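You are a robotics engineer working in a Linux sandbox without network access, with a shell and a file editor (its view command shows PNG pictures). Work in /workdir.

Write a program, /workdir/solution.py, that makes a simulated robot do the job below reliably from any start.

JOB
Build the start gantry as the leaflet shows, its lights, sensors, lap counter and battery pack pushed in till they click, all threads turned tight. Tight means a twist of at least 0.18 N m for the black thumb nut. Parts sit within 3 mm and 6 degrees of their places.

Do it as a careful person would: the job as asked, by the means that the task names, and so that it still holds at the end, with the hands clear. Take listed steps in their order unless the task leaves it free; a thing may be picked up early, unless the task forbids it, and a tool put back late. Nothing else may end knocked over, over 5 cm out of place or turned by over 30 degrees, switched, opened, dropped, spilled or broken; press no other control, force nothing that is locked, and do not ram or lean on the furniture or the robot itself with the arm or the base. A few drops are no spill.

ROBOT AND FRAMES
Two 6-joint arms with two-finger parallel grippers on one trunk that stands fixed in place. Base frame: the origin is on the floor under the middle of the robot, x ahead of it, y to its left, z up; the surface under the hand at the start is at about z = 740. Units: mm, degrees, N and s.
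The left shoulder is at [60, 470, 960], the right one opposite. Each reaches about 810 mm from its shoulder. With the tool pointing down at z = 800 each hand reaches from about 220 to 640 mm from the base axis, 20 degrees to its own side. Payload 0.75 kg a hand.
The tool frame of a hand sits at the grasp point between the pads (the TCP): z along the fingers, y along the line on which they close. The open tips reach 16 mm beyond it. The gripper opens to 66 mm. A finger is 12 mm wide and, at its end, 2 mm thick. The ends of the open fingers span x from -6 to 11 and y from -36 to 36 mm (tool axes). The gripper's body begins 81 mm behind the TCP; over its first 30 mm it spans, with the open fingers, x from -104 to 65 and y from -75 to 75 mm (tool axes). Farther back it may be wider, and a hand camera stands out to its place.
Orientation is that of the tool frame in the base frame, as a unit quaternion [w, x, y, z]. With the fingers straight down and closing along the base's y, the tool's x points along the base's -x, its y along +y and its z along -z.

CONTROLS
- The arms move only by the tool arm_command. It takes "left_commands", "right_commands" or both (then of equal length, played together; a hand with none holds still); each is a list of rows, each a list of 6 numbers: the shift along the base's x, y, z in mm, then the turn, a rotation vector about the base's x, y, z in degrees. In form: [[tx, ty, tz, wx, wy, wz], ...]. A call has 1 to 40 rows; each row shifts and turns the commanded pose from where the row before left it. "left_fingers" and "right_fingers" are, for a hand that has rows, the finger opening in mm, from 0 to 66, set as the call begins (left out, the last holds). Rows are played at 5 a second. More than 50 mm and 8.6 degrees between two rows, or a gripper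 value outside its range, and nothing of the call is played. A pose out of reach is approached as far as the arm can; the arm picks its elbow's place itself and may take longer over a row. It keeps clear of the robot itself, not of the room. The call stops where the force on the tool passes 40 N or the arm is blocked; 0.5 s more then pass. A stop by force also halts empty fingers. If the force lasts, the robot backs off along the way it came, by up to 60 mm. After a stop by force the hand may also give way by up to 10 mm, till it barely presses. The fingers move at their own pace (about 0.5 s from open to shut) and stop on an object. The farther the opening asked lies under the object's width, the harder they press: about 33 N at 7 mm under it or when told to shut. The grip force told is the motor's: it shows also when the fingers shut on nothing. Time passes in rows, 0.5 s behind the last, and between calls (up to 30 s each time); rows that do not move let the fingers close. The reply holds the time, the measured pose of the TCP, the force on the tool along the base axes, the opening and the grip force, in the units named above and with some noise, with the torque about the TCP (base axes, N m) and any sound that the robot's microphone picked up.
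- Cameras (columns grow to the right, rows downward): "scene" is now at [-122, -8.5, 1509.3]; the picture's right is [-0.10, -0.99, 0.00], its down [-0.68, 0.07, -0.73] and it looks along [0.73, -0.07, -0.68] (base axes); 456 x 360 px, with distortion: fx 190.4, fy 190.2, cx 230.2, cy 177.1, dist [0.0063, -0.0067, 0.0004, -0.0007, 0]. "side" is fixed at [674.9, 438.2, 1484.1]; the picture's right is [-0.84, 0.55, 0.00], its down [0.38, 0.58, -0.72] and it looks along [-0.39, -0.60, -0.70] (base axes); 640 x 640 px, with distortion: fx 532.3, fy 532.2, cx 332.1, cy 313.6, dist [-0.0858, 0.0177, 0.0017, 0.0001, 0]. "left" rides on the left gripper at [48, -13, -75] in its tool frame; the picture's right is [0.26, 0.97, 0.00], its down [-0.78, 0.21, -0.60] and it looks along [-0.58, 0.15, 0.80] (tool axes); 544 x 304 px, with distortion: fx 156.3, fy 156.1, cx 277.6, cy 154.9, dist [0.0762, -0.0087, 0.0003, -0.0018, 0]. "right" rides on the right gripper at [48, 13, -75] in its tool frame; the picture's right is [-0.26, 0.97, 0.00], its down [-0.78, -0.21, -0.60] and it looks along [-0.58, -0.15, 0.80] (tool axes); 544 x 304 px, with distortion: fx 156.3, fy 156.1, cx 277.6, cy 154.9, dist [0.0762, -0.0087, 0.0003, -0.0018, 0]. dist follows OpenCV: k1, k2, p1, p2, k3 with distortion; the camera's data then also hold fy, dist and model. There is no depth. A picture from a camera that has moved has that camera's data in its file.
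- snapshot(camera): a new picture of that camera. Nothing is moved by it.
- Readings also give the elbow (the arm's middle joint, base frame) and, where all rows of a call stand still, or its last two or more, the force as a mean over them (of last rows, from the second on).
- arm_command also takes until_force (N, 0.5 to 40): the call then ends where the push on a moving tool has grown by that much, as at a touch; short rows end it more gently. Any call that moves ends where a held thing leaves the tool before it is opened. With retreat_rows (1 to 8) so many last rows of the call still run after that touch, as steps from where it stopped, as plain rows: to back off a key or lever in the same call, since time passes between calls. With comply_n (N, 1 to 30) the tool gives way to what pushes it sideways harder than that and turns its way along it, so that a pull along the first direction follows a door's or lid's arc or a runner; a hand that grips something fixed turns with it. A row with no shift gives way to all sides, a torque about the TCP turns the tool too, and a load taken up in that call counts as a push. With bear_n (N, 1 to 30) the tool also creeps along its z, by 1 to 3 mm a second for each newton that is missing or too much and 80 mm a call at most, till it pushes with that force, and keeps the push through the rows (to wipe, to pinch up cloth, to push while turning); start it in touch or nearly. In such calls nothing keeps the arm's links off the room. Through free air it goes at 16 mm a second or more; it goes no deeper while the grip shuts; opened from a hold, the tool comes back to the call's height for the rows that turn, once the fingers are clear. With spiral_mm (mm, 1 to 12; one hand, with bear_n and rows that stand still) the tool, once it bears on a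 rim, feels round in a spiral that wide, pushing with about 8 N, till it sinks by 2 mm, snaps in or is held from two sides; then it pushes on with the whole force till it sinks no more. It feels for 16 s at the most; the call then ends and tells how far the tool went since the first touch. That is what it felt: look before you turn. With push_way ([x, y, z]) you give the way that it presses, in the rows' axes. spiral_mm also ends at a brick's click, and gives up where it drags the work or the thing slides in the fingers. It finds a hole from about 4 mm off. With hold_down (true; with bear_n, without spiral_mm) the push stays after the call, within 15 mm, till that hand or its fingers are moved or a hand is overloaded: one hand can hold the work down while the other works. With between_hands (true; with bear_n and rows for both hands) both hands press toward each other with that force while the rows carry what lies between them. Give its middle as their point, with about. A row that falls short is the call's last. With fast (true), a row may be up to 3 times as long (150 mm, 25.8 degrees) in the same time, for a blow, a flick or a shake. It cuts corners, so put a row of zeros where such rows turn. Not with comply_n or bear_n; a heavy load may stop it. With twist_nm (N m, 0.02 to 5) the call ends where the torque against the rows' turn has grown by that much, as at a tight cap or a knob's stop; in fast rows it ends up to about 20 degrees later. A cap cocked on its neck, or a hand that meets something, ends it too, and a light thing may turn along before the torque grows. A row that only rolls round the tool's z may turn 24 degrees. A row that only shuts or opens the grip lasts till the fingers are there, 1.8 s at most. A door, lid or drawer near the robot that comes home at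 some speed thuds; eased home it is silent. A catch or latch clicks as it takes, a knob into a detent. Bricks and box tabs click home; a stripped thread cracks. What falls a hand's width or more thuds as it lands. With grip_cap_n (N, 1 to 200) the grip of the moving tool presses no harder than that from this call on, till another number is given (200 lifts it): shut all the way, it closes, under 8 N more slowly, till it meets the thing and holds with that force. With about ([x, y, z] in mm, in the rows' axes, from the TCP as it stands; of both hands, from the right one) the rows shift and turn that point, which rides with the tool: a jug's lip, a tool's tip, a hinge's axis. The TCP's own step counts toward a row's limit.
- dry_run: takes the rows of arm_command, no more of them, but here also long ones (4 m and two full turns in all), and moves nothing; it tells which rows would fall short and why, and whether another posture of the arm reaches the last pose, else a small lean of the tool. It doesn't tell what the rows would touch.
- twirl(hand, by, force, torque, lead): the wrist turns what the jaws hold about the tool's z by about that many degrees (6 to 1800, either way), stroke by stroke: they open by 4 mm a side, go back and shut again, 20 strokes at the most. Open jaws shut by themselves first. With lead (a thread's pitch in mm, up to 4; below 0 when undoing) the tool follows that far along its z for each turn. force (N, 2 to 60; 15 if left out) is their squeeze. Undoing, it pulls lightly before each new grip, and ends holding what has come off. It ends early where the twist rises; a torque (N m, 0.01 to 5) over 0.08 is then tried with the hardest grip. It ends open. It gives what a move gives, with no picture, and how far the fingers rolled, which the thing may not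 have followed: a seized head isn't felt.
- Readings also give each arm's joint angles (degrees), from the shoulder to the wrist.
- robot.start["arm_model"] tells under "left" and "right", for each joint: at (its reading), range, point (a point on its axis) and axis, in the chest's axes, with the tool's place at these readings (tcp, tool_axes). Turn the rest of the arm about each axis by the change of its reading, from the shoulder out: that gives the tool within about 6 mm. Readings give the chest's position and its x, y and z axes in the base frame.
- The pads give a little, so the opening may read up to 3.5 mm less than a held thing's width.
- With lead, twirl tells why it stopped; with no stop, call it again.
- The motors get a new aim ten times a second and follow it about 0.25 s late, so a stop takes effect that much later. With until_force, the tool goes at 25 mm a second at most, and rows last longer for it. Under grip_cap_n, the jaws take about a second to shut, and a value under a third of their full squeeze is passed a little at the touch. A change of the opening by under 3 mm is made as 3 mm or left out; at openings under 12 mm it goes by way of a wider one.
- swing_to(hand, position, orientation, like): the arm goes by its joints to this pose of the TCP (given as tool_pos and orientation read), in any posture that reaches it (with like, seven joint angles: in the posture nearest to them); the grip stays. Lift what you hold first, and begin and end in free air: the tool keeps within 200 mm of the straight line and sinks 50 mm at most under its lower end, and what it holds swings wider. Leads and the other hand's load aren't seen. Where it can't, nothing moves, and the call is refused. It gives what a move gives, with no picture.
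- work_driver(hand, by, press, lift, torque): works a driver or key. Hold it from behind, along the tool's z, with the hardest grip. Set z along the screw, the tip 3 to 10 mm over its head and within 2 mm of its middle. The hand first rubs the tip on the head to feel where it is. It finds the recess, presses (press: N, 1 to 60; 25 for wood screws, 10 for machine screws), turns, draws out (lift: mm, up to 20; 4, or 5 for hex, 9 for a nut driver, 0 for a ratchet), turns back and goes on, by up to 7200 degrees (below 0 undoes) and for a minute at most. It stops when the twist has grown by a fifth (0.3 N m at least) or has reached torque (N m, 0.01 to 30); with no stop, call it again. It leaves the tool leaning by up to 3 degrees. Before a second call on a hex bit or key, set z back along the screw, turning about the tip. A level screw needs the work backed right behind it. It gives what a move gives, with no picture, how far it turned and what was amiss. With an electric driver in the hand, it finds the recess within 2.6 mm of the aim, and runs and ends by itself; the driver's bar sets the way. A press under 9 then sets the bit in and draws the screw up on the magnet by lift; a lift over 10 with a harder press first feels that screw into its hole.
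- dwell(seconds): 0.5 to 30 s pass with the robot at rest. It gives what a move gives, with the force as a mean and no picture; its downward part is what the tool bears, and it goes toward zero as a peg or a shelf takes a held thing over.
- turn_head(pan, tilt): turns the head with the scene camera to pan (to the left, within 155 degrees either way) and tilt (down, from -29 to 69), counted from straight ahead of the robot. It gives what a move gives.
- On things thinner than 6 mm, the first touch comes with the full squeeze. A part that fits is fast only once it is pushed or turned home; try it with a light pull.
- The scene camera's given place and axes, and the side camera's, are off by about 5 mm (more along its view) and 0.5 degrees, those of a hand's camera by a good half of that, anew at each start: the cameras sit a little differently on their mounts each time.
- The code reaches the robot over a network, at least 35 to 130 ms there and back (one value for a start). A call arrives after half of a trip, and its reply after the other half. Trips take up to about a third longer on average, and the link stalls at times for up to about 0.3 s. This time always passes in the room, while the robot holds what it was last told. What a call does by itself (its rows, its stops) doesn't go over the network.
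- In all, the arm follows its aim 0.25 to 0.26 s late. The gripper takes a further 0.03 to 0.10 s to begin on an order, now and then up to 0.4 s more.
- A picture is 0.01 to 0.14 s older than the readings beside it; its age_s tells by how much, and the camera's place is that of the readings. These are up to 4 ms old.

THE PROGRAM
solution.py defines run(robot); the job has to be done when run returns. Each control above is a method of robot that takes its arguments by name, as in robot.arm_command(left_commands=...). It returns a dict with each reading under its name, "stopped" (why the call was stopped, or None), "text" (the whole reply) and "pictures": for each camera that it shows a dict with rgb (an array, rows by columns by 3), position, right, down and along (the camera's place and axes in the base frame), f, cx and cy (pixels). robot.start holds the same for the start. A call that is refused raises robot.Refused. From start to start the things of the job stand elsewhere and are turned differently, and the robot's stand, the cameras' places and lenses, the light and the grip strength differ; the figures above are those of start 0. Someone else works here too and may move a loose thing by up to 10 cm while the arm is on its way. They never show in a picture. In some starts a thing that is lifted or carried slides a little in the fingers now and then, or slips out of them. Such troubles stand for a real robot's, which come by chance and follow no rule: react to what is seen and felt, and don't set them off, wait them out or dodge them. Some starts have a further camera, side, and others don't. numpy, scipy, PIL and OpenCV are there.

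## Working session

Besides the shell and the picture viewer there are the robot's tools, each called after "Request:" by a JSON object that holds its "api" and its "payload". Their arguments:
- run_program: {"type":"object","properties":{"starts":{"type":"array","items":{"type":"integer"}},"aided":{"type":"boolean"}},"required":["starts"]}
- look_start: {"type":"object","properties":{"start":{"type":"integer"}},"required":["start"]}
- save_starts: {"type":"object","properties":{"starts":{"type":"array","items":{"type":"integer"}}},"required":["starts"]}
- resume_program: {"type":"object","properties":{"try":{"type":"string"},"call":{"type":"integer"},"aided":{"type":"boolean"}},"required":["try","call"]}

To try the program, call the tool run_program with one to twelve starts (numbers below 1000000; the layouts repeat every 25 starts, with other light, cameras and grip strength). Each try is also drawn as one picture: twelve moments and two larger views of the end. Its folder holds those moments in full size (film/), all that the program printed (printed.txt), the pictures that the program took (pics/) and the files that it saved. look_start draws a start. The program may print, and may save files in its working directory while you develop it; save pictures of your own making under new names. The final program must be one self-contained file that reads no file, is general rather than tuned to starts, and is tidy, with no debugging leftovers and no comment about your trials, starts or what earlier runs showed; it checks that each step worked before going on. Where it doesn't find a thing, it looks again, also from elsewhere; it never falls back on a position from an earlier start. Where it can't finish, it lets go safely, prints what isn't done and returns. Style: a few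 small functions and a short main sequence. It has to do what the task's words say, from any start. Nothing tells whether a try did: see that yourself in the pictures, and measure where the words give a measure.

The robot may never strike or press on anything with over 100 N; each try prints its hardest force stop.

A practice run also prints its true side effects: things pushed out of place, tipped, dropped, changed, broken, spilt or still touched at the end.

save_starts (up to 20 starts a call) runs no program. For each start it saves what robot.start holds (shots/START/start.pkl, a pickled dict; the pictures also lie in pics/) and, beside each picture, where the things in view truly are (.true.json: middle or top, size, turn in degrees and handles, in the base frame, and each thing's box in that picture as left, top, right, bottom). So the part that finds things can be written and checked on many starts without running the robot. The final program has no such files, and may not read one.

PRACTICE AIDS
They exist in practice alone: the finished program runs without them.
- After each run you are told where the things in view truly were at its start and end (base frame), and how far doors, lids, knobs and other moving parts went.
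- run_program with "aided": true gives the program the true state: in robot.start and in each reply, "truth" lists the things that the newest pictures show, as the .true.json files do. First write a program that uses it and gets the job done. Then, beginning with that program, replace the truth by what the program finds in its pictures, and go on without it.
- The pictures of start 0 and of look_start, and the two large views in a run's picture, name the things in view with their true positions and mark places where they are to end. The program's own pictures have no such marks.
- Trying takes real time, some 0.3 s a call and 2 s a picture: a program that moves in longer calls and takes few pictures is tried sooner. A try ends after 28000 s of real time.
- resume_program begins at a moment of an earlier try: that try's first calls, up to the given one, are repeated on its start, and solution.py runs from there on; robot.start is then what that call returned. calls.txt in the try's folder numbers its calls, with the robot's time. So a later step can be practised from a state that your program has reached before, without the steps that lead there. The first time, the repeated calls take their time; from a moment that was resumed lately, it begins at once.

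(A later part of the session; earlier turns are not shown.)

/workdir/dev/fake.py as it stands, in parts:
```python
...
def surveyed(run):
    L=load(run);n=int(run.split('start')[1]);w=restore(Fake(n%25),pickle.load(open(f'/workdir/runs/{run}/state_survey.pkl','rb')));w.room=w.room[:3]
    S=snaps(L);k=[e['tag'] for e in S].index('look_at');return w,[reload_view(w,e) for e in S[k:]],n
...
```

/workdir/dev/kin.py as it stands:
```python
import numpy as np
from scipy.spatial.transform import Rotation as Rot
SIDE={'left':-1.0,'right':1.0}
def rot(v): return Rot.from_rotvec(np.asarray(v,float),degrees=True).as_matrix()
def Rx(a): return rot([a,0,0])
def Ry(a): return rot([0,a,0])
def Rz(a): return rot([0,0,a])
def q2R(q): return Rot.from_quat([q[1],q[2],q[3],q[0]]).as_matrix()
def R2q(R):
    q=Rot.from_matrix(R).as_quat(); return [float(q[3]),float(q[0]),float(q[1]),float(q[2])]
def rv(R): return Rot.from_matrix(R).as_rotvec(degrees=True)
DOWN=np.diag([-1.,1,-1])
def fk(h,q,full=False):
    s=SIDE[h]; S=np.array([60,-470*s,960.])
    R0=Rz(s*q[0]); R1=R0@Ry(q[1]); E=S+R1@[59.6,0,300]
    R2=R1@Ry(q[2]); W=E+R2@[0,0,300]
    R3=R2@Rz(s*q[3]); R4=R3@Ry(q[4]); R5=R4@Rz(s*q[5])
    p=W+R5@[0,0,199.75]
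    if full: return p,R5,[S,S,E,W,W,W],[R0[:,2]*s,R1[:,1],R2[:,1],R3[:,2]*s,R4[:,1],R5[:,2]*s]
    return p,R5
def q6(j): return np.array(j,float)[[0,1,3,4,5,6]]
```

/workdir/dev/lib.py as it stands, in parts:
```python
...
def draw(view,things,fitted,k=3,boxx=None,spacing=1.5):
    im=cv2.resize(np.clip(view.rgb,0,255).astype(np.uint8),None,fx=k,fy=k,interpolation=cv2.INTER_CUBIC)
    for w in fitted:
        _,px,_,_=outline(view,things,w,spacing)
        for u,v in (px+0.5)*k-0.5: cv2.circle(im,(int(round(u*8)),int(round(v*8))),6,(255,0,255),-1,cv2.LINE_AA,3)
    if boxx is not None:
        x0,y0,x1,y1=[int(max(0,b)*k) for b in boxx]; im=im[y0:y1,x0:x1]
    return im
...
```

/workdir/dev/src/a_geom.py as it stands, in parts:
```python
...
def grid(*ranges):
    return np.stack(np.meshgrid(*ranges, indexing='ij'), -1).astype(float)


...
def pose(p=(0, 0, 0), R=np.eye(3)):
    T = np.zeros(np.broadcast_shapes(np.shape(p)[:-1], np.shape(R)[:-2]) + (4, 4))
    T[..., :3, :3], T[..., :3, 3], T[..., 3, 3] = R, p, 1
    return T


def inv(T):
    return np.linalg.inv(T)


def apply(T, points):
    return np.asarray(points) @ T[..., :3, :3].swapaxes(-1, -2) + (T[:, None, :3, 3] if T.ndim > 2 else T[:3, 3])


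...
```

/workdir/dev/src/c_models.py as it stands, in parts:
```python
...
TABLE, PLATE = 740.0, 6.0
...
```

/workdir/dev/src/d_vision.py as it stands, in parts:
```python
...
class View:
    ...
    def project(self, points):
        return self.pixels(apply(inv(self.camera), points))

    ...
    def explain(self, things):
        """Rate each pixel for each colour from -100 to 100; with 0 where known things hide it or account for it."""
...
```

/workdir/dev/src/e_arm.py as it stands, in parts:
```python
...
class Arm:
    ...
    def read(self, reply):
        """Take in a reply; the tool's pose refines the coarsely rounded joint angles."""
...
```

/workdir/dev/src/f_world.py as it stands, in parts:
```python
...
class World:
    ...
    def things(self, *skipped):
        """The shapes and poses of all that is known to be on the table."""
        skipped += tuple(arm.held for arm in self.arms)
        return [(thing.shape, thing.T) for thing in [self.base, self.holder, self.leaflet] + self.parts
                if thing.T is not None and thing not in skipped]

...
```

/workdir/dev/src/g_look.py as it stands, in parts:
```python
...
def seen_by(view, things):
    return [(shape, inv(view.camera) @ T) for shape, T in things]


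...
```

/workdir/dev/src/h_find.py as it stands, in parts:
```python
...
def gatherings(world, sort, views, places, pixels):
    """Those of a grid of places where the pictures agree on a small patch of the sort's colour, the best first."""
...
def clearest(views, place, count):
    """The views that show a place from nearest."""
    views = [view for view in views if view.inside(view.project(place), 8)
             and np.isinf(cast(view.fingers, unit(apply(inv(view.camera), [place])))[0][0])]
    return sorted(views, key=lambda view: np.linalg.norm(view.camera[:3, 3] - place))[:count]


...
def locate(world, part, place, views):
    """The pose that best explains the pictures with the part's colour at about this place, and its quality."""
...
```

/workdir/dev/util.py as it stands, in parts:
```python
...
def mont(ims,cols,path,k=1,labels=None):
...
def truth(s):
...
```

```bash
cd /workdir/dev; cat src/f_world.py src/g_look.py src/h_find.py
```

```text
# ---------------------------------------------------------------- the workplace and the room in it

class Trouble(Exception):
    """Something did not go as planned."""


class Thing:
    """A shape at a pose, None while unknown. A part has a sort too, and a seat on the base once it is put there."""

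    def __init__(self, shape, T=None, sort=None):
        self.shape, self.T, self.sort, self.seat = shape, T, sort, None


class World:
    def __init__(self, robot):
        self.robot = robot
        self.arms = [Arm(self, name) for name in SIDES]
        self.base, self.holder, self.leaflet = Thing(BASE), Thing(HOLDER), Thing(LEAFLET)
        self.parts = [Thing(sort.shape, sort=sort) for sort in SORTS for _ in range(sort.count)]
        self.room, self.bounds = [], None

    def things(self, *skipped):
        """The shapes and poses of all that is known to be on the table."""
        skipped += tuple(arm.held for arm in self.arms)
        return [(thing.shape, thing.T) for thing in [self.base, self.holder, self.leaflet] + self.parts
                if thing.T is not None and thing not in skipped]

    def move_base(self, T):
        """Note where the base is, level on the table, with all that is built on it."""
        self.base.T = pose([*T[:2, 3], TABLE], rot(heading(T[:3, 0]) * Z))
        for part in self.parts:
            if part.seat is not None:
                part.T = self.base.T @ part.seat


def hand_balls():
    """Balls that fill the hand, with a margin: x, y, z, radius, and the share of the opening that is added to y."""
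    balls = [(53, 0, -85, 24, 0), (30, 0, -92, 16, 0), (-4, 0, -120, 36, 0), (0, 0, -160, 48, 0), (0, 0, -200, 48, 0)]
    balls += [(x, y, -92, 19, 0) for x in (-9, 4) for y in np.linspace(-61, 61, 7)]
    for back in (1, 5, 10, 16, 23, 31, 40, 50, 61, 72):
        radius = min(0.8 + 0.19 * back, 11)
        balls += [(x, side * (min(1.4 + 0.4 * back, 27) - radius), 16 - back, radius + 0.05 * back, side / 2)
                  for x in np.linspace(radius - 0.2 - back / 3, 10.1 + 0.25 * back - radius, 3) for side in (-1, 1)]
    return np.array(balls + [(-50, 0, -128, 26, 0), (-78, 0, -122, 34, 0), (-92, 0, -114, 32, 0)])


HAND = hand_balls()
TRUNK = Shape(box((-400, 182), (-700, 700), (700, 840), 'black'),
              *[lathe([(r, 800), (r, top)], 'black', 60, y) for y in (-470, 470) for r, top in [(100, 870), (65, 1000)]])


def hand_at(tools, openings):
    """The middles of the hand's balls."""
    return apply(tools, HAND[:, :3]) + (np.reshape(openings, (-1, 1)) * HAND[:, 4])[..., None] * tools[:, None, :3, 1]


def pinch(gaps, margin):
    """The cost of leaving so little room: 0 with the margin, 1 at a touch and steeply more beyond."""
    return np.clip(1 - gaps / margin, 0, 1) ** 2 + 4 * np.maximum(-gaps, 0)


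def crowding(balls, radii, things, margin):
    """For each set of balls, the cost of how near it comes to the things."""
    cost, reach = np.zeros(len(balls)), radii + margin
    low, high = (balls - reach[:, None]).min(1), (balls + reach[:, None]).max(1)
    for shape, T in things:
        corners = apply(T, shape.points)
        sets = np.flatnonzero(((high > corners.min(0)) & (low < corners.max(0))).all(1))
        n, m = np.nonzero(balls[sets, :, 2] - reach < corners[:, 2].max())
        local = apply(inv(T), balls[sets[n], m])
        near = (np.abs(local - shape.middle) < np.ptp(shape.points, axis=0) / 2 + reach[m, None]).all(1)
        if near.any():
            gaps = np.min([s.distance(local[near]) for s in shape.solids if not s.flat], 0) - radii[m[near]]
            least = np.full(len(balls), np.inf)
            np.minimum.at(least, sets[n[near]], gaps)
            cost += pinch(least, margin)
    return cost


def strain(q):
    """The cost of joint angles near their limits; infinite beyond them."""
    room = np.nan_to_num(np.minimum(q - LOWEST, HIGHEST - q), nan=-1)
    return np.where(room.min(1) > 0, 2 * (np.clip(1 - room / [20, 15, 25, 20, 20, 15], 0, 1) ** 2).sum(1), np.inf)


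def risk(arm, q, openings, things, margin):
    """The cost of how near the arm comes to the things, the room and the robot itself at these joint angles."""
    tools = arm.flaws.tools(q)
    hand, joints = hand_at(tools, openings), chain(arm.side, q)[1] + arm.flaws.foot
    forearm = joints[:, 3:4] + np.linspace(0.1, 1, 9)[:, None] * (joints[:, 2:3] - joints[:, 3:4])
    folded = (np.linalg.norm(hand[:, -2:, None] - forearm[:, None, :3], axis=3) - HAND[-2:, 3:4]).min((1, 2)) - 24
    things = things + arm.world.room + [(TRUNK, pose(arm.flaws.foot))]
    cost = crowding(np.hstack([hand, forearm]), np.r_[HAND[:, 3], [38] * 9], things, margin) + pinch(folded, 5)
    if arm.held:
        dots = arm.held.shape.dots[::len(arm.held.shape.dots) // 80]
        cost += crowding(apply(tools @ arm.grip, dots), np.zeros(len(dots)), things, margin)
    return cost


# ---------------------------------------------------------------- moving about

DOWN = np.diag([-1.0, 1, -1])
BLOCKED = 8.0  # a cost that is too high to take


def aimed(azimuth, lean, roll=0.0):
    """The tool pointing down, leaned so that it points toward the azimuth, and rolled."""
    return rot(np.multiply.outer(azimuth, Z)) @ rot(np.multiply.outer(lean, -Y)) @ DOWN @ rot(np.multiply.outer(roll, Z))


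def ladder(arm, q):
    """Joint angles for the same tool pose and for higher ones, drawn in toward the shoulder."""
    tool = arm.flaws.tools(q[None])[0]
    inward = unit((shoulder(arm.side) - tool[:3, 3]) * [1, 1, 0])
    rungs = arm.flaws.joints(shifted(tool, np.array([45 * Z, 100 * Z + 15 * inward, 170 * Z + 50 * inward])))
    return [q, *rungs[np.isfinite(strain(rungs))]]


def travel(arm, tool):
    """Take the tool to a pose by the shortest of several ways that keeps clear of everything."""
    goal, things = arm.flaws.joints(tool)[0], arm.world.things()
    if np.isinf(strain(goal[None])[0]):
        raise Trouble('a place is out of reach')

    def toll(a, b):
        path = arm.between(a, b, 0.7)
        costs = risk(arm, path, arm.width, things, 22)
        return 0.1 * len(path) + costs.sum() + 1000 * (costs.max() > 2 * BLOCKED) if a is not b else 0

    rises, falls = ladder(arm, arm.q), ladder(arm, goal)
    up, down = [toll(rises[0], q) for q in rises], [toll(q, falls[0]) for q in falls]
    cost, i, j = min((up[i] + toll(a, b) + down[j], i, j) for i, a in enumerate(rises) for j, b in enumerate(falls))
    if cost > 1000 and risk(arm, arm.q[None], arm.width, things, 22)[0] < 2 * BLOCKED:
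        raise Trouble('there is no free way')
    for q in [rises[i]] * (i > 0) + [falls[j]] * (j > 0) + [goal]:
        arm.follow(arm.between(arm.q, q, 0.6 if arm.held else 1.0))


def glide(arm, tool, stride=12.0):
    """Take the tool to a pose in a straight line."""
    step = difference(tool, arm.tool)
    count = int(max(np.linalg.norm(step[:3]) / stride, np.linalg.norm(step[3:]) / 4)) + 1
    path = arm.flaws.joints(nudged(arm.tool, np.outer(np.arange(1, count + 1) / count, step)))
    path = path[np.isfinite(path).all(1)]
    if len(path):
        arm.follow(np.clip(path, LOWEST - 3, HIGHEST + 3))


def park(arm):
    """Take the arm out of the other's way, unless it is there."""
    tool = pose([270, -470 * arm.side, 1000], aimed(0, 0))
    if np.linalg.norm(difference(tool, arm.tool)) > 30:
        travel(arm, tool)


def take_turn(arm):
    for other in arm.world.arms:
        if other is not arm:
            park(other)


# ---------------------------------------------------------------- looking

def look(arm):
    """A picture from the hand's camera, with the fingers marked as hiding what lies behind them."""
    arm.read(arm.robot.dwell(seconds=0.5))
    view = View(arm.robot.snapshot(camera=arm.name)['pictures'][arm.name], arm.tool @ arm.flaws.mount)
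    view.balance(grid(*np.linspace(*arm.world.bounds, 80).T[:2], TABLE).reshape(-1, 3))
    view.fingers = [(FINGERS[s], inv(arm.flaws.mount) @ pose(s * (arm.width + 1) / 2 * Y)) for s in (-1, 1)]
    view.explain(view.fingers)
    return view


def seen_by(view, things):
    return [(shape, inv(view.camera) @ T) for shape, T in things]


def viewpoint(arm, target, distance, elevation=70, earlier=()):
    """A tool pose that shows the target from about that far and high, but not from where earlier views saw it."""
    turns = aimed(*grid(np.arange(0, 360, 30), [0, 20, 40, 60], np.arange(-150, 181, 30)).reshape(-1, 3).T)
    tools = pose(target - turns @ apply(arm.flaws.mount, distance * unit([0, -0.15, 1])), turns)
    q, lines = arm.flaws.joints(tools), unit((tools @ arm.flaws.mount)[:, :3, 3] - target)
    cost = strain(q) + np.nan_to_num(np.abs(q - arm.q)).max(1) / 120 + ((np.degrees(np.arcsin(lines[:, 2])) - elevation) / 20) ** 2
    for view in earlier:
        cost += 4 * np.exp((lines @ unit(view.camera[:3, 3] - target) - 1) / 0.12)
    best = np.argsort(cost)[:min(150, np.isfinite(cost).sum())]
    if not len(best):
        return np.inf, None
    things = arm.world.things()
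    hidden = cast([(shape, pose(-target - 20 * Z) @ T) for shape, T in things], lines[best])[0]
    cost = cost[best] + 3 * risk(arm, q[best], 66, things, 20) + 3 * ((hidden > 25) & (hidden < distance))
    return cost.min(), tools[best[cost.argmin()]]


def look_at(world, target, distance, elevation=70, earlier=(), arms=None):
    """A picture of the target by the arm that is best placed for it, or None."""
    arms = arms or world.arms
    choices = [viewpoint(arm, target, distance, elevation, earlier) for arm in arms]
    costs = [cost + np.linalg.norm(target - arm.tool[:3, 3]) / 400 for arm, (cost, _) in zip(arms, choices)]
    best = int(np.argmin(costs))
    if costs[best] > 2 * BLOCKED:
        return None
    take_turn(arms[best])
    if arms[best].width < 60:
        arms[best].fingers(66, 1)
    travel(arms[best], choices[best][1])
    return look(arms[best])


def patch_sizes(mask):
    _, labels, stats, _ = cv2.connectedComponentsWithStats(cv2.morphologyEx(np.uint8(mask), cv2.MORPH_OPEN, np.ones((3, 3))))
    return stats[labels, cv2.CC_STAT_AREA] * (labels > 0)


def overview(world):
    """Find the table, the base, the holder and the leaflet roughly with the head's camera."""
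    world.robot.turn_head(pan=-5, tilt=48)
    view = View(world.robot.snapshot(camera='scene')['pictures']['scene'])
    plane = grid(np.arange(150, 950, 5), np.arange(-850, 650, 5), TABLE)[:, :, 0]
    view.balance(plane[20:90:3, 80:230:3].reshape(-1, 3))
    pixels = view.project(plane)
    red, green, blue = cv2.split(view.sample(pixels))
    low, high = world.bounds = np.percentile(plane[patch_sizes((green > 1.17 * red) & (green > 1.1 * blue)) > 500], [0.2, 99.8], 0)
    on_table = ((plane >= low) & (plane <= high)).all(-1)
    poses = pose(plane[::3, ::3][on_table[::3, ::3]])
    for thing, shape in [(world.base, BLURRED_BASE), (world.holder, HOLDER)]:
        thing.T = climb(shape, poses[np.argsort(-match(shape, poses, [view])[0])[:3]], [view], [8, 8, 0, 0, 0, 2], 12)[0]
    view.explain(seen_by(view, [(BASE, world.base.T)]))
    sizes = patch_sizes(on_table & (view.sample(pixels, np.float32(view.evidence[CODE['white']])) > 0))
    paper = plane[sizes > sizes.max() / 8]
    paper = paper[(paper[:, 0] > world.base.T[0, 3]) & (paper[:, 0] < plane[sizes == sizes.max()][:, 0].min() + 50)]
    world.leaflet.T = pose([np.percentile(paper[:, 0], 6), (paper[:, 1].min() + paper[:, 1].max()) / 2, TABLE]) @ EASEL
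    walls = box((high[0], 1500), (-1500, 1500), (0, 2000), 'white'), box((-500, 1500), (-1500, low[1]), (0, 2000), 'white')
    world.room = [(Shape(solid, dots=20), pose()) for solid in [*walls, box((0, 1500), (-1500, 1500), (0, TABLE), 'table')]]


# ---------------------------------------------------------------- calibration

# place from the base's middle (y toward the arm's own side), azimuth, lean and roll
STATIONS = [((-60, 60, 155), 30, 15, 0), ((-40, 110, 145), -10, 25, -35), ((-70, 20, 140), 75, 20, 50),
            ((-90, 40, 155), 0, 55, 0), ((-20, 90, 140), 40, 5, -60), ((-50, 70, 140), 60, 30, 160)]


def sight_base(arm, view, doubt):
    """The camera's pose as the base in the picture gives it, and a matrix that weighs its errors; None if unclear."""
    base, camera = arm.world.base.T, view.camera
    if doubt:
        values = arm.flaws.values + doubt * np.random.default_rng(0).normal(size=(250, 21)) * Flaws.SPREAD
        cameras = np.array([f.tools(arm.q[None])[0] @ f.mount for f in [Flaws(arm.name, v) for v in values]])
        poses = camera @ inv(cameras) @ base
        poses = poses[np.argsort(-match(BLURRED_BASE, poses, [view])[0])[:5]]
        camera = base @ inv(climb(BLURRED_BASE, poses, [view], [8, 8, 8, 2, 2, 3], 12, 20)[0]) @ camera
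    x, covariance, counts = fit_edges([view], lambda x: [[(BASE, inv(nudged(camera, x)) @ base)] + view.fingers], [0],
                                      [8, 8, 8, 4, 4, 4], (6, 4, 2, 2), 3)
    if counts[0, 0] > 120 and counts[0, 1] > 0.65:
        return nudged(camera, x), np.linalg.cholesky(inv(covariance + np.diag(np.repeat([0.15, 0.04], 3) ** 2))).T


def fit_flaws(name, sightings):
    q, cameras, weights = map(np.array, zip(*sightings))

    def misfit(x):
        flaws = Flaws(name, x * Flaws.SPREAD)
        return np.r_[(weights @ difference(flaws.tools(q) @ flaws.mount, cameras)[..., None]).ravel(), x]

    return Flaws(name, least_squares(misfit, np.zeros(21), loss='soft_l1', f_scale=2).x * Flaws.SPREAD)


def calibrate(arm):
    """Learn the arm's flaws from pictures of the base in several postures."""
    take_turn(arm)
    sightings = []
    for count, (place, azimuth, lean, roll) in enumerate(STATIONS * 2):
        if count >= len(STATIONS) == len(sightings):
            break
        place = arm.world.base.T[:3, 3] + np.multiply(place, [1, -arm.side, 1])
        places = place + np.outer(np.arange(0, 150, 15), unit((shoulder(arm.side) - place) * [1, 1, 0]))
        tools = pose(places, aimed(arm.side * azimuth, lean, arm.side * roll))
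        q = arm.flaws.joints(tools)
        costs = strain(q) + risk(arm, np.nan_to_num(q), 66, arm.world.things(), 25) + 0.2 * np.arange(len(q))
        if costs.min() < BLOCKED:
            travel(arm, tools[costs.argmin()])
            sighting = sight_base(arm, look(arm), [1, 0.5, 0.3, 0][min(len(sightings), 3)])
            if sighting:
                sightings.append((arm.q, *sighting))
                arm.flaws = fit_flaws(arm.name, sightings)
    if len(sightings) < 4:
        raise Trouble(f'the {arm.name} hand does not see the base well enough')


def survey(world):
    """Pictures of the whole table from the hands."""
    low, high = world.bounds
    targets = grid(np.arange(max(low[0], 200) + 70, high[0] - 100, 150), np.linspace(high[1] - 100, low[1] + 120, 6), TABLE)
    targets = targets[:, :, 0].swapaxes(0, 1)
    targets[1::2] = targets[1::2, ::-1].copy()
    views = []
    for target in targets.reshape(-1, 3):
        behind, aside, _ = apply(inv(world.leaflet.T), target)
        if behind < 0 or abs(aside) > 210:
            views.append(look_at(world, target, 250))
    return [view for view in views if view]


# ---------------------------------------------------------------- finding the parts

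def fit(world, things, views, frame, spread, reaches=(4, 3, 2), others=()):
    """The motion that lays the things' edges on the pictures' (spread about the frame), and how well they agree."""
    others = world.things(*things) + list(others)
    backdrops = [seen_by(view, others) + view.fingers for view in views]

    def motion(x):
        return frame @ pose(x[:3], rot(x[3:])) @ inv(frame)

    def arrange(x):
        moved = [(thing.shape, motion(x) @ thing.T) for thing in things]
        return [seen_by(view, moved) + backdrop for view, backdrop in zip(views, backdrops)]

    x, _, counts = fit_edges(views, arrange, range(len(things)), spread, reaches, 2.0)
    return motion(x), counts.prod(1).sum() / (counts[:, 0].sum() + 8)


def resting(shape, turns, places):
    """Poses with these turns and their origins over these places, let down on the table."""
    lowest = (shape.points @ turns.swapaxes(-1, -2))[..., 2].min(-1)
    return pose(places * [1, 1, 0] + np.multiply.outer(TABLE - lowest, Z), turns)


def rests(sort, step):
    """The turns in which a part may lie or stand, and the cost of setting it down so."""
    turns, costs = [], []
    for up, cost in sort.rests:
        yaws = np.arange(0, 360 / len(sort.spins) if abs(up[2]) == 1 else 360, step)
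        turns += list(rot(np.outer(yaws, Z)) @ align(up, Z))
        costs += [cost] * len(yaws)
    return np.array(turns), np.array(costs)


def gatherings(world, sort, views, places, pixels):
    """Those of a grid of places where the pictures agree on a small patch of the sort's colour, the best first."""
    votes = np.zeros(places.shape[:3], np.float32)
    for view, at in zip(views, pixels):
        image = np.float32(view.evidence[sort.colour])
        votes += cv2.remap(np.maximum(image, 0.3 * image), at, None, cv2.INTER_NEAREST).reshape(votes.shape)
    votes = cv2.GaussianBlur(votes, (0, 0), 1) - cv2.GaussianBlur(np.maximum(votes, 0), (0, 0), 6)
    behind, aside, _ = np.moveaxis(apply(inv(world.leaflet.T), places), -1, 0)
    votes[((behind > 0) & (np.abs(aside) < 210)) | ((places[..., 2] > TABLE + 60) & (sort is not POSTS))] = 0
    found = []
    while len(found) < 3 + sort.count and votes.max() > 8:
        found.append(places.reshape(-1, 3)[votes.argmax()])
        votes[np.linalg.norm((places[:, :, 0] - found[-1])[..., :2], axis=-1) < 22] = 0
    return found


def clearest(views, place, count):
    """The views that show a place from nearest."""
    views = [view for view in views if view.inside(view.project(place), 8)
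             and np.isinf(cast(view.fingers, unit(apply(inv(view.camera), [place])))[0][0])]
    return sorted(views, key=lambda view: np.linalg.norm(view.camera[:3, 3] - place))[:count]


def propped(world, part, T):
    """Whether a part at this pose may rest on something other than the table."""
    props = [(thing.shape, thing.T) for thing in (world.holder, world.base)]
    props += [(other.shape, other.T) for other in world.parts if other.sort is BEAMS and other is not part and other.T is not None]
    feet = apply(T, part.shape.dots[::8]) * [1, 1, 0] + (TABLE + 2) * Z
    return crowding(feet[None], np.zeros(len(feet)), props, 2.0)[0] > 0


def polish(world, part, T, views):
    """A pose near T that fits the pictures' edges, and how well it does."""
    sort, free, middle = part.sort, propped(world, part, T), apply(T, part.shape.middle)
    if len(sort.spins) > 4 and angle(T[:3, 2], Z) % 170 > 10:
        T = T @ sort.spins[(T @ sort.spins)[:, 2, 0].argmax()]
    if not free:
        up = max((up for up, _ in sort.rests), key=lambda up: T[2, :3] @ up)
        turn = align(T[:3, :3] @ up, Z) @ T[:3, :3]
        T = resting(part.shape, turn, middle - turn @ part.shape.middle)
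    known, part.T = part.T, T
    motion, agreement = fit(world, [part], views, pose(middle), [3, 3, 3, 6, 6, 6] if free else [3, 3, 1, 0.6, 0.6, 6])
    part.T = known
    return motion @ T, agreement


def locate(world, part, place, views):
    """The pose that best explains the pictures with the part's colour at about this place, and its quality."""
    sort, views = part.sort, clearest(views, place, 4)
    if not views:
        return 0, None
    turns = rests(sort, 5 if sort is BEAMS else 15)[0]
    poses, spread = resting(part.shape, turns, place - sort.marks(turns)), [4, 4, 0, 0, 0, 8]
    if propped(world, part, poses[0]) and sort not in (BEAMS, POSTS):
        poses, spread = np.vstack([poses, pose(place - sort.marks(turns), turns)]), [4, 4, 4, 10, 10, 10]
    scores, starts = match(part.shape, poses, views)[0], []
    while len(starts) < 5 and np.isfinite(scores.max()):
        starts.append(poses[scores.argmax()])
        alike = (poses[:, :3, 2] @ starts[-1][:3, 2] > 0.8) & ((poses[:, :3, 0] @ starts[-1][:3, 0] > 0.9) | (len(sort.spins) > 4))
        scores[alike] = -np.inf
    results = [polish(world, part, T, views) for T in climb(part.shape, np.array(starts), views, spread, 8, 16)[:3]]
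    scores, seen = match(part.shape, np.array([T for T, _ in results]), views)
    qualities = [agreement + 0.5 * score / (seen.max() + 20) for (_, agreement), score in zip(results, scores)]
    return max(qualities), results[int(np.argmax(qualities))][0]


def search(world, parts, views, low, high):
    """Give the parts the poses that the pictures show between two corners; None to those that they don't show."""
    for part in parts:
        part.T = None
    places = grid(np.arange(low[0], high[0], 4), np.arange(low[1], high[1], 4), TABLE + np.array([12, 19, 29, 41, 82]))
    pixels = [np.float32(view.project(places)).reshape(len(places), -1, 2) for view in views]
    for sort in SORTS:
        sought = [part for part in parts if part.sort is sort]
        if not sought:
            continue
        for view in views:
            view.explain(seen_by(view, world.things()) + view.fingers)
        found = []
        for place in gatherings(world, sort, views, places, pixels):
            if sum(quality > 0.95 for quality, _ in found) < len(sought):
                found.append(locate(world, sought[0], place, views))
        DEBUG.append((sort.name, [(round(float(q), 2), T) for q, T in found]))
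        for quality, T in sorted(found, key=lambda entry: -entry[0]):
            taken = [p for p in world.parts if p.T is not None and quality > 0 and
                     np.linalg.norm(apply(p.T, p.shape.middle) - apply(T, sort.shape.middle)) < 16]
            if sought and quality > 0.55 and not taken:
                sought.pop().T = T


def place_fixtures(world, views):
    """Fit the holder and the leaflet to the hands' pictures."""
    for thing in (world.holder, world.leaflet):
        near = clearest(views, thing.T[:3, 3] + 20 * Z, 5)
        motion, agreement = fit(world, [thing], near, pose(thing.T[:3, 3]), [10, 15, 0.3, 0.1, 0.1, 3], (12, 6, 3))
        DEBUG.append(('fixture', agreement, difference(motion @ thing.T, thing.T)))
        if agreement > 0.4:
            thing.T = motion @ thing.T
DEBUG = []
```

```bash
cd /workdir/dev; cat z0.py z1.py fake.py util.py t30.py all30.sh t31.py build.sh; cat lib.py
```

```text
import pickle,time,os
np.set_printoptions(precision=2,suppress=True,linewidth=170)
LOG=[]
def save(): pickle.dump(LOG,open('log.pkl','wb'))
def state(w):
    return dict(bounds=w.bounds,room=w.room and [s.points for s,_ in w.room],fixed=[t.T for t in(w.base,w.holder,w.leaflet)],parts=[(p.T,p.seat) for p in w.parts],
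      arms=[(a.flaws.values,a.aim,None if a.held is None else w.parts.index(a.held),a.grip,a.q,a.width) for a in w.arms])
def restore(robot,d):
    w=World(robot);w.bounds=d['bounds'];w.room=[(Shape(Solid(p,'white'),dots=20),pose()) for p in d['room']]
    for t,T in zip((w.base,w.holder,w.leaflet),d['fixed']): t.T=T
    for p,(T,s) in zip(w.parts,d['parts']): p.T,p.seat=T,s
    for a,(v,aim,h,g,q,wd) in zip(w.arms,d['arms']): a.flaws=Flaws(a.name,v);a.aim=aim;a.held=None if h is None else w.parts[h];a.grip=g;a.q=q;a.width=wd
    return w
class Spy:
    def __init__(s,r): s.r,s.start,s.Refused,s.n,s.t=r,r.start,r.Refused,0,0
    def __getattr__(s,k):
        def f(**kw):
            s.n+=1;o=getattr(s.r,k)(**kw);s.t=o.get('t',s.t)
            if k=='snapshot': s.pic=o['pictures'][kw['camera']];kw['camera']=='scene' and LOG.append(dict(kind='scene',pic=s.pic))
            elif k!='dry_run':
                for l in o['text'].split('\n'):
                    if not l.startswith(('left_','right_','t:','chest','head')) and l.strip() and 'joints allow' not in l: print('      ||',l[:160])
            return o
        return f
_look=look
def look(arm):
    v=_look(arm);v.index=sum(e['kind']=='snap' for e in LOG)
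    LOG.append(dict(kind='snap',cam=arm.name,tag=__import__('sys')._getframe(1).f_code.co_name,pic=arm.robot.pic,q=arm.q,width=arm.width,state=state(arm.world),t=arm.robot.t));return v
_cmd=Arm.command
def _logged(a,rows,**k):
    q0,aim=a.q,a.aim
    try: return _cmd(a,rows,**k)
    finally:
        if aim is not None:
            for row in np.asarray(rows,float): aim=nudged(aim,row)
        LOG.append(dict(kind='cmd',arm=a.name,q0=q0,q=a.q,aim=aim,n=len(rows),F=a.force,M=a.moment,stop=a.aim is None,k=k,t=a.robot.t,w=a.width,call=a.robot.n))
        if aim is not None:
            d=difference(chain(a.side,a.eased(a.q))[0][0],aim)
            if np.linalg.norm(d[:3])>20 and not k and not getattr(a,'pushing',0): print('      ** lag',a.name,d.round(1),a.q.round(),'t',a.robot.t)
Arm.command=_logged
def checkpoint(w,name):
    pickle.dump(state(w),open(f'state_{name}.pkl','wb'));print('CHECKPOINT',name,'call',w.robot.n,'t',w.robot.t,'cpu %.0f'%time.process_time())
def run(robot):
    try: main(Spy(robot))
    finally: save()
def main(robot):
    w=World(robot)
    for a in w.arms: park(a)
    overview(w);w.room.append((Shape(box((0,1500),(-1500,1500),(0,TABLE+106),'table'),dots=20),pose()))
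    for a in w.arms: calibrate(a)
    checkpoint(w,'cal')
    vs=survey(w);print(len(vs),'views');checkpoint(w,'survey')
exec(open("lib.py").read())
exec(open('z0.py').read())
class Fake:
    class Refused(Exception): pass
    def __init__(s,n=1): s.start=pickle.load(open(f'/workdir/shots/{n}/start.pkl','rb'));s.n=s.t=0
    def turn_head(s,**k): pass
    def snapshot(s,camera): s.pic=s.start['pictures'][camera];return s.start
import util
def reload_view(w,e):
    for a,s in zip(w.arms,e['state']['arms']): a.q=s[4]
    a=w.arms[e['cam']=='right'];a.q=e['q'];a.width=e['width']
    class R:
        def dwell(s,**k): pass
        def snapshot(s,camera): return dict(pictures={camera:e['pic']})
    r,rd=a.robot,a.read;a.robot=R();a.read=lambda x:0;v=_look(a);a.robot=r;del a.read;return v
def surveyed(run):
    L=load(run);n=int(run.split('start')[1]);w=restore(Fake(n%25),pickle.load(open(f'/workdir/runs/{run}/state_survey.pkl','rb')));w.room=w.room[:3]
    S=snaps(L);k=[e['tag'] for e in S].index('look_at');return w,[reload_view(w,e) for e in S[k:]],n
def truths(run):
    import re
    txt=open(f'/workdir/runs/{run}/printed.txt').read()
    return util.truth(int(run.split('start')[1]))
import pickle,cv2,numpy as np
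def load(run): return pickle.load(open(f'/workdir/runs/{run}/log.pkl','rb'))
def snaps(L,tag=None): return [e for e in L if e['kind']=='snap' and (tag is None or e['tag']==tag)]
def mont(ims,cols,path,k=1,labels=None):
    ims=[cv2.resize(np.ascontiguousarray(i),None,fx=k,fy=k,interpolation=cv2.INTER_CUBIC) for i in ims]
    H=max(i.shape[0] for i in ims);W=max(i.shape[1] for i in ims)
    rows=(len(ims)+cols-1)//cols
    M=np.zeros((rows*H,cols*W,3),np.uint8)
    for n,i in enumerate(ims):
        y,x=n//cols*H,n%cols*W
        M[y:y+i.shape[0],x:x+i.shape[1]]=i
        cv2.putText(M,str(labels[n] if labels else n),(x+3,y+14),0,0.5,(255,0,255),1)
    cv2.imwrite(path,M[:,:,::-1])
from kin import *
np.set_printoptions(precision=2,suppress=True,linewidth=170)
def camRt(p): return np.array([p['right'],p['down'],p['along']]).T, np.array(p['position'])
def K(p): return np.array([[p['f'],0,p['cx']],[0,p.get('fy',p['f']),p['cy']],[0,0,1]])
def proj(p,X,Rt=None):
    R,t=Rt or camRt(p)
    c=(np.asarray(X,float)-t)@R
    x=c[...,0]/c[...,2];y=c[...,1]/c[...,2];r2=x*x+y*y
    k1,k2,p1,p2,k3=p['dist']
    g=1+k1*r2+k2*r2*r2+k3*r2**3
    u=x*g+2*p1*x*y+p2*(r2+2*x*x);v=y*g+p1*(r2+2*y*y)+2*p2*x*y
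    o=np.stack([u*p['f']+p['cx'],v*p.get('fy',p['f'])+p['cy']],-1)
    o[(c[...,2]<=1)|(r2>6)]=-1e4
    return o
def ortho(p,x0,x1,y0,y1,z,res=0.5,Rt=None):
    xs=np.arange(x1,x0,-res);ys=np.arange(y1,y0,-res)
    X=np.stack(list(np.meshgrid(xs,ys,indexing='ij'))+[np.full((len(xs),len(ys)),z)],-1)
    m=proj(p,X,Rt).astype(np.float32)
    return cv2.remap(p['rgb'],m[...,0],m[...,1],cv2.INTER_CUBIC)
def plot(panels,cols,path,W=320,H=260):
    """panels: list of (title,[(x,y,colour,line)])"""
    ims=[]
    for title,series in panels:
        im=np.full((H,W,3),255,np.uint8);xs=np.concatenate([s[0] for s in series]);ys=np.concatenate([s[1] for s in series])
        x0,x1,y0,y1=xs.min(),xs.max()+1e-9,ys.min(),ys.max()+1e-9
        f=lambda x,y:np.c_[30+(np.asarray(x)-x0)/(x1-x0)*(W-40),H-20-(np.asarray(y)-y0)/(y1-y0)*(H-45)].round().astype(np.int32)
        if y0<0<y1: cv2.polylines(im,[f([x0,x1],[0,0])],False,(200,200,200))
        if x0<0<x1: cv2.polylines(im,[f([0,0],[y0,y1])],False,(200,200,200))
        for x,y,c,l in series:
            P=f(x,y)
            if l: cv2.polylines(im,[P],False,c,1,cv2.LINE_AA)
            for p in P: cv2.circle(im,tuple(int(k) for k in p),2,c,-1)
        for t,p in(('%.2f'%y1,(0,32)),('%.2f'%y0,(0,H-22)),('%.2f'%x0,(25,H-4)),('%.2f'%x1,(W-45,H-4)),(title,(70,14))): cv2.putText(im,t,p,0,0.4,(0,0,0),1)
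        ims.append(im)
    mont(ims,cols,path,labels=['']*len(ims))
def truth(s):
    import json,glob
    out=[]
    for f in sorted(glob.glob(f'/workdir/shots/{s%25}/pics/*.true.json')):
        d=json.load(open(f))
        for t in (d if isinstance(d,list) else d['things']):
            if not any(t['name']==o['name'] and t['centre']==o['centre'] for o in out): out.append(t)
    return out
exec(open("fake.py").read())
import sys
NAMES={'gantry beam':'beam','gantry post':'post','black thumb nut':'thumb nut','red start light':'red light','yellow start light':'yellow light','green start light':'green light'}
for run in sys.argv[1:]:
    w,V,n=surveyed('019_start'+run);t=time.process_time();DEBUG.clear()
    place_fixtures(w,V);t1=time.process_time()-t
    low,high=w.bounds.copy();low[0]=max(low[0],180)
    search(w,w.parts,V,low,high);tr=util.truth(n);b=[x for x in tr if x['name']=='start line base'][0]['centre'];M=pose([b[0],b[1],740])@inv(w.base.T)
    print(run,'cpu %.1f %.1f'%(t1,time.process_time()-t),[(round(float(d[1]),2),d[2][[0,1,5]].round().tolist()) for d in DEBUG[:2]]);out=[]
    for name,found in DEBUG[2:]:
        C=np.array([x['centre'] for x in tr if NAMES.get(x['name'],x['name'])==name]+[[0,0,0]]);sort=[s for s in SORTS if s.name==name][0];s=name[:4]+':'
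        for q,T in found:
            if T is None: continue
            e=np.linalg.norm(C-apply(M@T,sort.shape.middle),axis=1).min();used=any(p.T is T for p in w.parts)
            s+=' %.2f(%.0f)'%(q,e) if used else ' [%.2f]'%q if e>10 else ' [%.2f ok!]'%q
            if used and e>3.5: s+='!!'
        out.append(s+' MISSING'*sum(p.T is None and p.sort is sort for p in w.parts))
    print('   ',' | '.join(out));pickle.dump(state(w),open(f'/workdir/runs/019_start{run}/state_found.pkl','wb'))
(python t30.py 100 101 102 103 104 105 > /tmp/a.txt 2>&1 &  python t30.py 107 109 111 112 113 116 > /tmp/b.txt 2>&1; wait); cat /tmp/a.txt /tmp/b.txt | sed -E 's/ \[(-[0-9.]+|0\.[0-3][0-9])\]//g'
exec(open("fake.py").read())
import sys
name=sys.argv[1];cols=sys.argv[2].split(',');ims=[];lab=[]
for run in sys.argv[3:]:
    w,V,n=surveyed('019_start'+run);tr=util.truth(n);b=[x for x in tr if x['name']=='start line base'][0]['centre'];M=w.base.T@inv(pose([b[0],b[1],740]))
    for v in V: v.explain(seen_by(v,w.things())+v.fingers)
    for x in [x for x in tr if x['name']==name]:
        c=apply(M,np.array(x['centre'],float))
        for v in clearest(V,c,3):
            p=v.project(c);r=int(55*156/np.linalg.norm(v.camera[:3,3]-c));g=grid(np.linspace(-r,r,130),np.linspace(-r,r,130))[...,::-1]+p
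            ims.append(np.clip(v.sample(g),0,255).astype(np.uint8));ims.append(np.dstack([np.clip(v.sample(g,np.float32(v.evidence[CODE[k]]))*1.27+127,0,255) for k in cols]).astype(np.uint8));lab+=[run,'']
mont(ims,12,'../v/a.png',labels=lab)
#!/bin/bash
# build.sh [experiment files...]
cd /workdir/dev; cat src/[a-k]_*.py "$@" > ../solution.py; python -m py_compile ../solution.py
import glob as _g
for _f in sorted(_g.glob('/workdir/dev/src/[a-k]_*.py')): exec(compile(open(_f).read(),_f,'exec'))
import pickle
from util import load,snaps,mont,ortho,q6
import kin
np.set_printoptions(precision=2,suppress=True,linewidth=170)
def draw(view,things,fitted,k=3,boxx=None,spacing=1.5):
    im=cv2.resize(np.clip(view.rgb,0,255).astype(np.uint8),None,fx=k,fy=k,interpolation=cv2.INTER_CUBIC)
    for w in fitted:
        _,px,_,_=outline(view,things,w,spacing)
        for u,v in (px+0.5)*k-0.5: cv2.circle(im,(int(round(u*8)),int(round(v*8))),6,(255,0,255),-1,cv2.LINE_AA,3)
    if boxx is not None:
        x0,y0,x1,y1=[int(max(0,b)*k) for b in boxx]; im=im[y0:y1,x0:x1]
    return im
def toolpose(r,h): return pose(r[h+'_tool_pos'],kin.q2R(r[h+'_orientation']))
```

View /workdir/start0/pics/000_side.png

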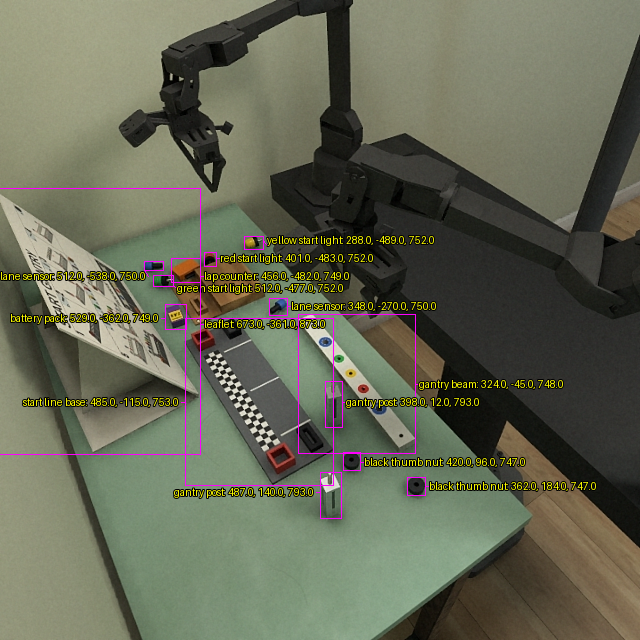

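```bash
cd /workdir/dev; time bash all30.sh
```

```text
100 cpu 0.3 18.6 [(0.29, [-1.0, 4.0, -2.0]), (0.4, [-2.0, 0.0, -0.0])]
    beam: 1.08(1) | lap : [0.47] [0.18 ok!] [0.45 ok!] [0.33 ok!] MISSING | batt: MISSING | red : 1.24(1) | yell: 1.04(1) | gree: 0.98(2) | lane: 1.12(1) 1.00(0) | post: MISSING MISSING | thum: 1.28(1) 1.04(0)
101 cpu 0.5 25.7 [(0.3, [-7.0, -1.0, 1.0]), (0.68, [-4.0, 5.0, -1.0])]
    beam: 0.95(1) | lap : [0.31 ok!] [0.44 ok!] MISSING | batt: MISSING | red : 0.99(3) | yell: 0.89(2) [0.84 ok!] | gree: 1.01(1) | lane: 1.11(2) 0.92(3) | post: 1.19(1) MISSING | thum: 0.92(1) 0.63(91)!!
102 cpu 0.5 15.6 [(0.31, [1.0, 0.0, 2.0]), (0.59, [4.0, 7.0, 0.0])]
    beam: 1.03(1) | lap : [0.52 ok!] [0.52 ok!] MISSING | batt: MISSING | red : 1.16(1) | yell: 1.13(1) | gree: 1.03(2) | lane: 0.94(1) 1.20(3) | post: MISSING MISSING | thum: 1.31(1) [0.63] 1.01(1)
103 cpu 0.4 19.6 [(0.39, [3.0, -6.0, 3.0]), (0.41, [0.0, 0.0, 1.0])]
    beam: 0.78(2) | lap : 0.67(3) [0.58 ok!] | batt: 0.66(1) | red : 1.03(1) | yell: 1.10(2) | gree: 1.06(1) | lane: 1.22(1) 0.69(3) [0.35 ok!] [0.59 ok!] | post: 0.93(2) [0.41] MISSING | thum: 1.08(2) 0.90(2)
104 cpu 0.3 15.9 [(0.34, [2.0, 6.0, -2.0]), (0.59, [5.0, 4.0, 1.0])]
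    beam: 0.82(1) | lap : 0.97(2) | batt: [0.49] MISSING | red : 1.08(3) | yell: 1.00(2) | gree: 0.93(1) [0.41] [0.89 ok!] | lane: 1.14(1) 1.19(3) | post: 1.00(1) 1.00(1) | thum: 1.03(2) 1.17(1)
105 cpu 0.4 17.8 [(0.31, [-8.0, 1.0, 4.0]), (0.64, [1.0, 4.0, 2.0])]
    beam: 0.85(2) | lap : [0.44] [0.51 ok!] MISSING | batt: MISSING | red : 1.06(1) | yell: 1.02(1) | gree: 1.01(1) | lane: 0.92(2) 1.27(0) | post: 0.94(2) MISSING | thum: 1.30(3) 1.02(2)
107 cpu 0.7 17.6 [(0.45, [-1.0, -2.0, -0.0]), (0.71, [-1.0, 7.0, 2.0])]
    beam: 1.21(1) | lap : [0.93 ok!] 0.97(3) | batt: MISSING | red : 1.12(835)!! | yell: [0.40] MISSING | gree: 1.06(2) | lane: 1.13(2) 1.22(1) | post: MISSING MISSING | thum: 0.99(1) 1.08(1)
109 cpu 0.3 19.2 [(0.27, [-10.0, 1.0, 4.0]), (0.6, [-4.0, -2.0, -0.0])]
    beam: 0.96(1) | lap : MISSING | batt: [0.42] [0.45] MISSING | red : 1.07(1) | yell: 1.07(1) | gree: 1.11(1) | lane: 1.01(1) 1.27(1) | post: 1.26(1) MISSING | thum: 1.33(1) 1.01(3)
111 cpu 0.3 21.2 [(0.33, [-1.0, 0.0, 2.0]), (0.73, [-0.0, -22.0, 2.0])]
    beam: 0.93(2) | lap : 0.91(2) [0.89 ok!] [0.90 ok!] [0.90 ok!] | batt: [0.53] [0.52] MISSING | red : 0.92(3) | yell: 1.06(2) | gree: 1.09(0) | lane: 1.24(2) 0.96(2) | post: [0.44] [0.44] MISSING MISSING | thum: 1.11(3) [0.60] 1.14(2)
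112 cpu 0.3 17.7 [(0.33, [-2.0, 7.0, -2.0]), (0.62, [-2.0, 4.0, -0.0])]
    beam: 0.99(1) | lap : [0.32 ok!] [0.30 ok!] MISSING | batt: MISSING | red : 1.20(1) | yell: 1.17(0) | gree: 1.13(0) | lane: 1.31(1) 1.21(1) | post: [0.48] 1.18(1) MISSING | thum: 1.18(1) 0.95(1) [0.56]
113 cpu 0.3 13.7 [(0.3, [-0.0, -1.0, 3.0]), (0.64, [-1.0, 6.0, -1.0])]
    beam: 0.91(1) | lap : 0.96(1) | batt: MISSING | red : 1.03(2) | yell: 1.05(2) | gree: 0.82(1) | lane: 1.08(2) 1.11(2) | post: 1.18(1) 0.57(268)!! | thum: 1.04(1) 1.09(0)
116 cpu 0.3 20.7 [(0.26, [-3.0, 0.0, 3.0]), (0.64, [-2.0, -1.0, -0.0])]
    beam: 0.98(0) | lap : [0.52] 0.93(2) [0.83 ok!] | batt: [0.43] MISSING | red : 1.08(2) | yell: 1.12(2) | gree: 0.84(2) | lane: 1.25(1) 1.17(0) | post: 0.94(2) [0.40] [0.45] MISSING | thum: 1.37(5)!! 1.18(4)!!
real	2m3.636s
user	3m58.016s
sys	0m2.614s
```

```bash
cd /workdir/dev; python t31.py "battery pack" purple,yellow,blue 100 101 102 105 109 112 113 116; python - <<'E'
import util
for s in (0,1,2,5,9,12,13,16):
    print(s,[ (t['centre'],t.get('size'),t.get('turn',t.get('yaw'))) for t in util.truth(s) if t['name']=='battery pack'][:1])
print([t for t in util.truth(0) if t['name']=='battery pack'])
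E
```

```text
0 [([529.0, -362.0, 749.0], [26.0, 18.0, 48.0], 173.0)]
1 [([269.0, -246.0, 749.0], [26.0, 18.0, 48.0], -24.0)]
2 [([250.0, -243.0, 749.0], [26.0, 18.0, 48.0], -90.0)]
5 [([369.0, -492.0, 749.0], [26.0, 18.0, 48.0], 81.0)]
9 [([475.0, -327.0, 751.0], [26.0, 18.0, 48.0], -33.0)]
12 [([486.0, -309.0, 749.0], [26.0, 18.0, 48.0], 33.0)]
13 [([262.0, -224.0, 749.0], [26.0, 18.0, 48.0], -4.0)]
16 [([492.0, -380.0, 749.0], [26.0, 18.0, 48.0], 169.0)]
[{'name': 'battery pack', 'centre': [529.0, -362.0, 749.0], 'size': [26.0, 18.0, 48.0], 'yaw': 173.0, 'tilt': 90, 'foot_top_z': [740.0, 757.0], 'box': [53, 102, 96, 114]}]
```

View /workdir/v/a.png

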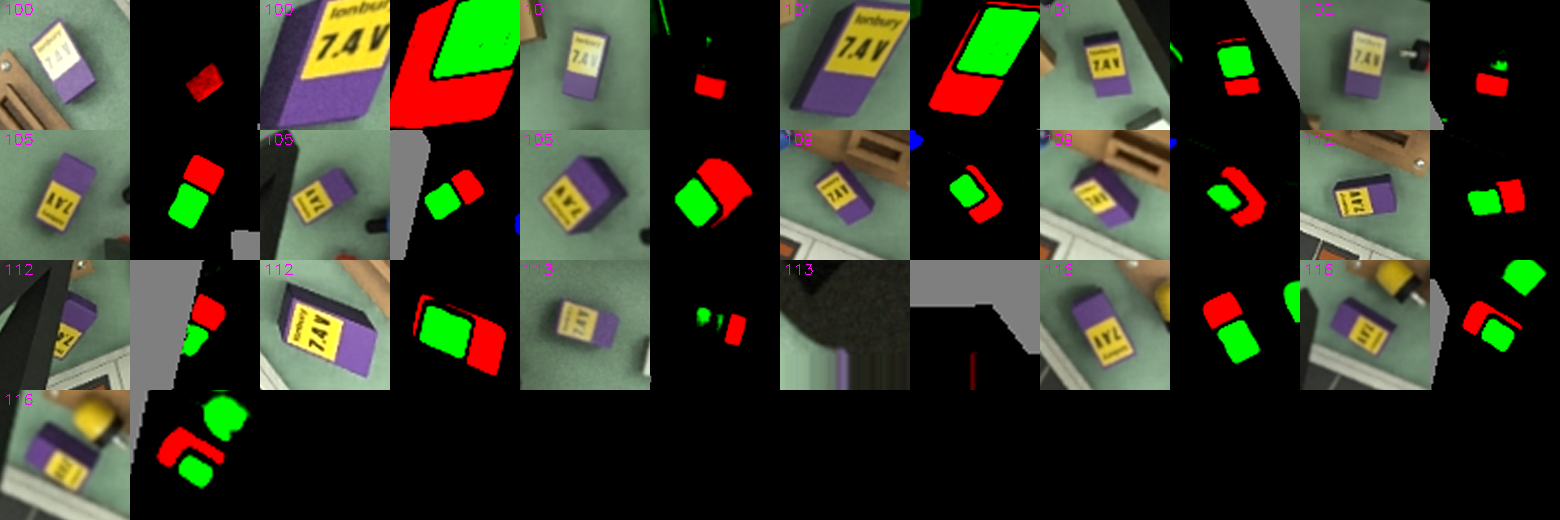

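```bash
cd /workdir/dev; cat > t32.py <<'E'
exec(open("fake.py").read())
import sys
name=sys.argv[1];sn=sys.argv[2];ims=[];lab=[]
for run in sys.argv[3:]:
    w,V,n=surveyed('019_start'+run);tr=util.truth(n);b=[x for x in tr if x['name']=='start line base'][0]['centre'];M=w.base.T@inv(pose([b[0],b[1],740]))
    for v in V: v.explain(seen_by(v,w.things())+v.fingers)
    part=[p for p in w.parts if p.sort.name==sn][0];sort=part.sort
    low,high=w.bounds.copy();low[0]=max(low[0],180)
    places = grid(np.arange(low[0], high[0], 4), np.arange(low[1], high[1], 4), TABLE + np.array([12, 19, 29, 41, 82]))
    pixels = [np.float32(view.project(places)).reshape(len(places), -1, 2) for view in V]
    G=gatherings(w,sort,V,places,pixels)
    for x in [x for x in tr if x['name']==name]:
        c=apply(M,np.array(x['centre'],float));print(run,c,x.get('yaw'),x.get('tilt'),[(g-c).round().tolist() for g in G])
        g=min(G,key=lambda g:np.linalg.norm((g-c)[:2]))
        q,T=locate(w,part,g,V);print('  ',round(q,2),apply(T,sort.shape.middle)-c,T[:3,:3].round(1).tolist())
        for v in clearest(V,g,4):
            p=v.project(c);r=int(60*156/np.linalg.norm(v.camera[:3,3]-c))
            im=draw(v,seen_by(v,[(sort.shape,T)]+w.things())+v.fingers,[0],3,(p[0]-r,p[1]-r,p[0]+r,p[1]+r))
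            if im.size: ims.append(cv2.resize(im,(190,190)));lab.append(run)
mont(ims,8,'../v/a.png',labels=lab)
E
python t32.py "battery pack" "battery pack" 100 101 102 105 112 116
```

```text
100 [ 531.5  -367.15  749.  ] 173.0 90 [[1.0, -18.0, 10.0], [-15.0, -2.0, 3.0], [-27.0, 18.0, 32.0], [65.0, -178.0, 20.0]]
   -0.01 [-4.85 -7.24 15.16] [[-0.8, -0.6, 0.0], [-0.6, 0.8, -0.0], [0.0, -0.0, -1.0]]
101 [ 264.05 -250.66  749.  ] -24.0 90 [[7.0, 13.0, 10.0], [-5.0, 45.0, 32.0], [271.0, -219.0, 20.0]]
   0.13 [ 4.53 13.33 14.87] [[0.4, 0.9, 0.0], [0.9, -0.4, 0.0], [0.0, 0.0, -1.0]]
102 [ 250.68 -248.07  749.  ] -90.0 90 [[16.0, 5.0, 3.0], [296.0, -107.0, 20.0], [8.0, 29.0, 20.0]]
   0.25 [10.28 -5.27 15.  ] [[1.0, 0.0, -0.0], [0.0, -1.0, -0.0], [-0.0, -0.0, -1.0]]
105 [ 369.88 -488.17  749.  ] 81.0 90 [[-14.0, 4.0, 3.0], [178.0, 24.0, 20.0], [-34.0, 16.0, 32.0]]
   0.17 [-12.3    2.45  15.19] [[0.6, -0.8, 0.0], [0.8, 0.6, -0.0], [0.0, 0.0, 1.0]]
112 [ 485.03 -313.69  749.  ] 33.0 90 [[-6.0, 14.0, 3.0], [-30.0, 14.0, 32.0], [-18.0, -6.0, 32.0]]
   0.11 [-3.47 10.22 14.6 ] [[0.0, 1.0, 0.0], [1.0, -0.0, -0.0], [-0.0, 0.0, -1.0]]
116 [ 489.87 -376.94  749.  ] 169.0 90 [[-6.0, -17.0, 3.0], [-10.0, 15.0, 3.0], [-42.0, 23.0, 32.0], [-26.0, -5.0, 32.0]]
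   0.43 [ 4.99 14.72  0.3 ] [[0.0, 1.0, -0.2], [0.0, -0.2, -1.0], [-1.0, 0.0, -0.0]]
```

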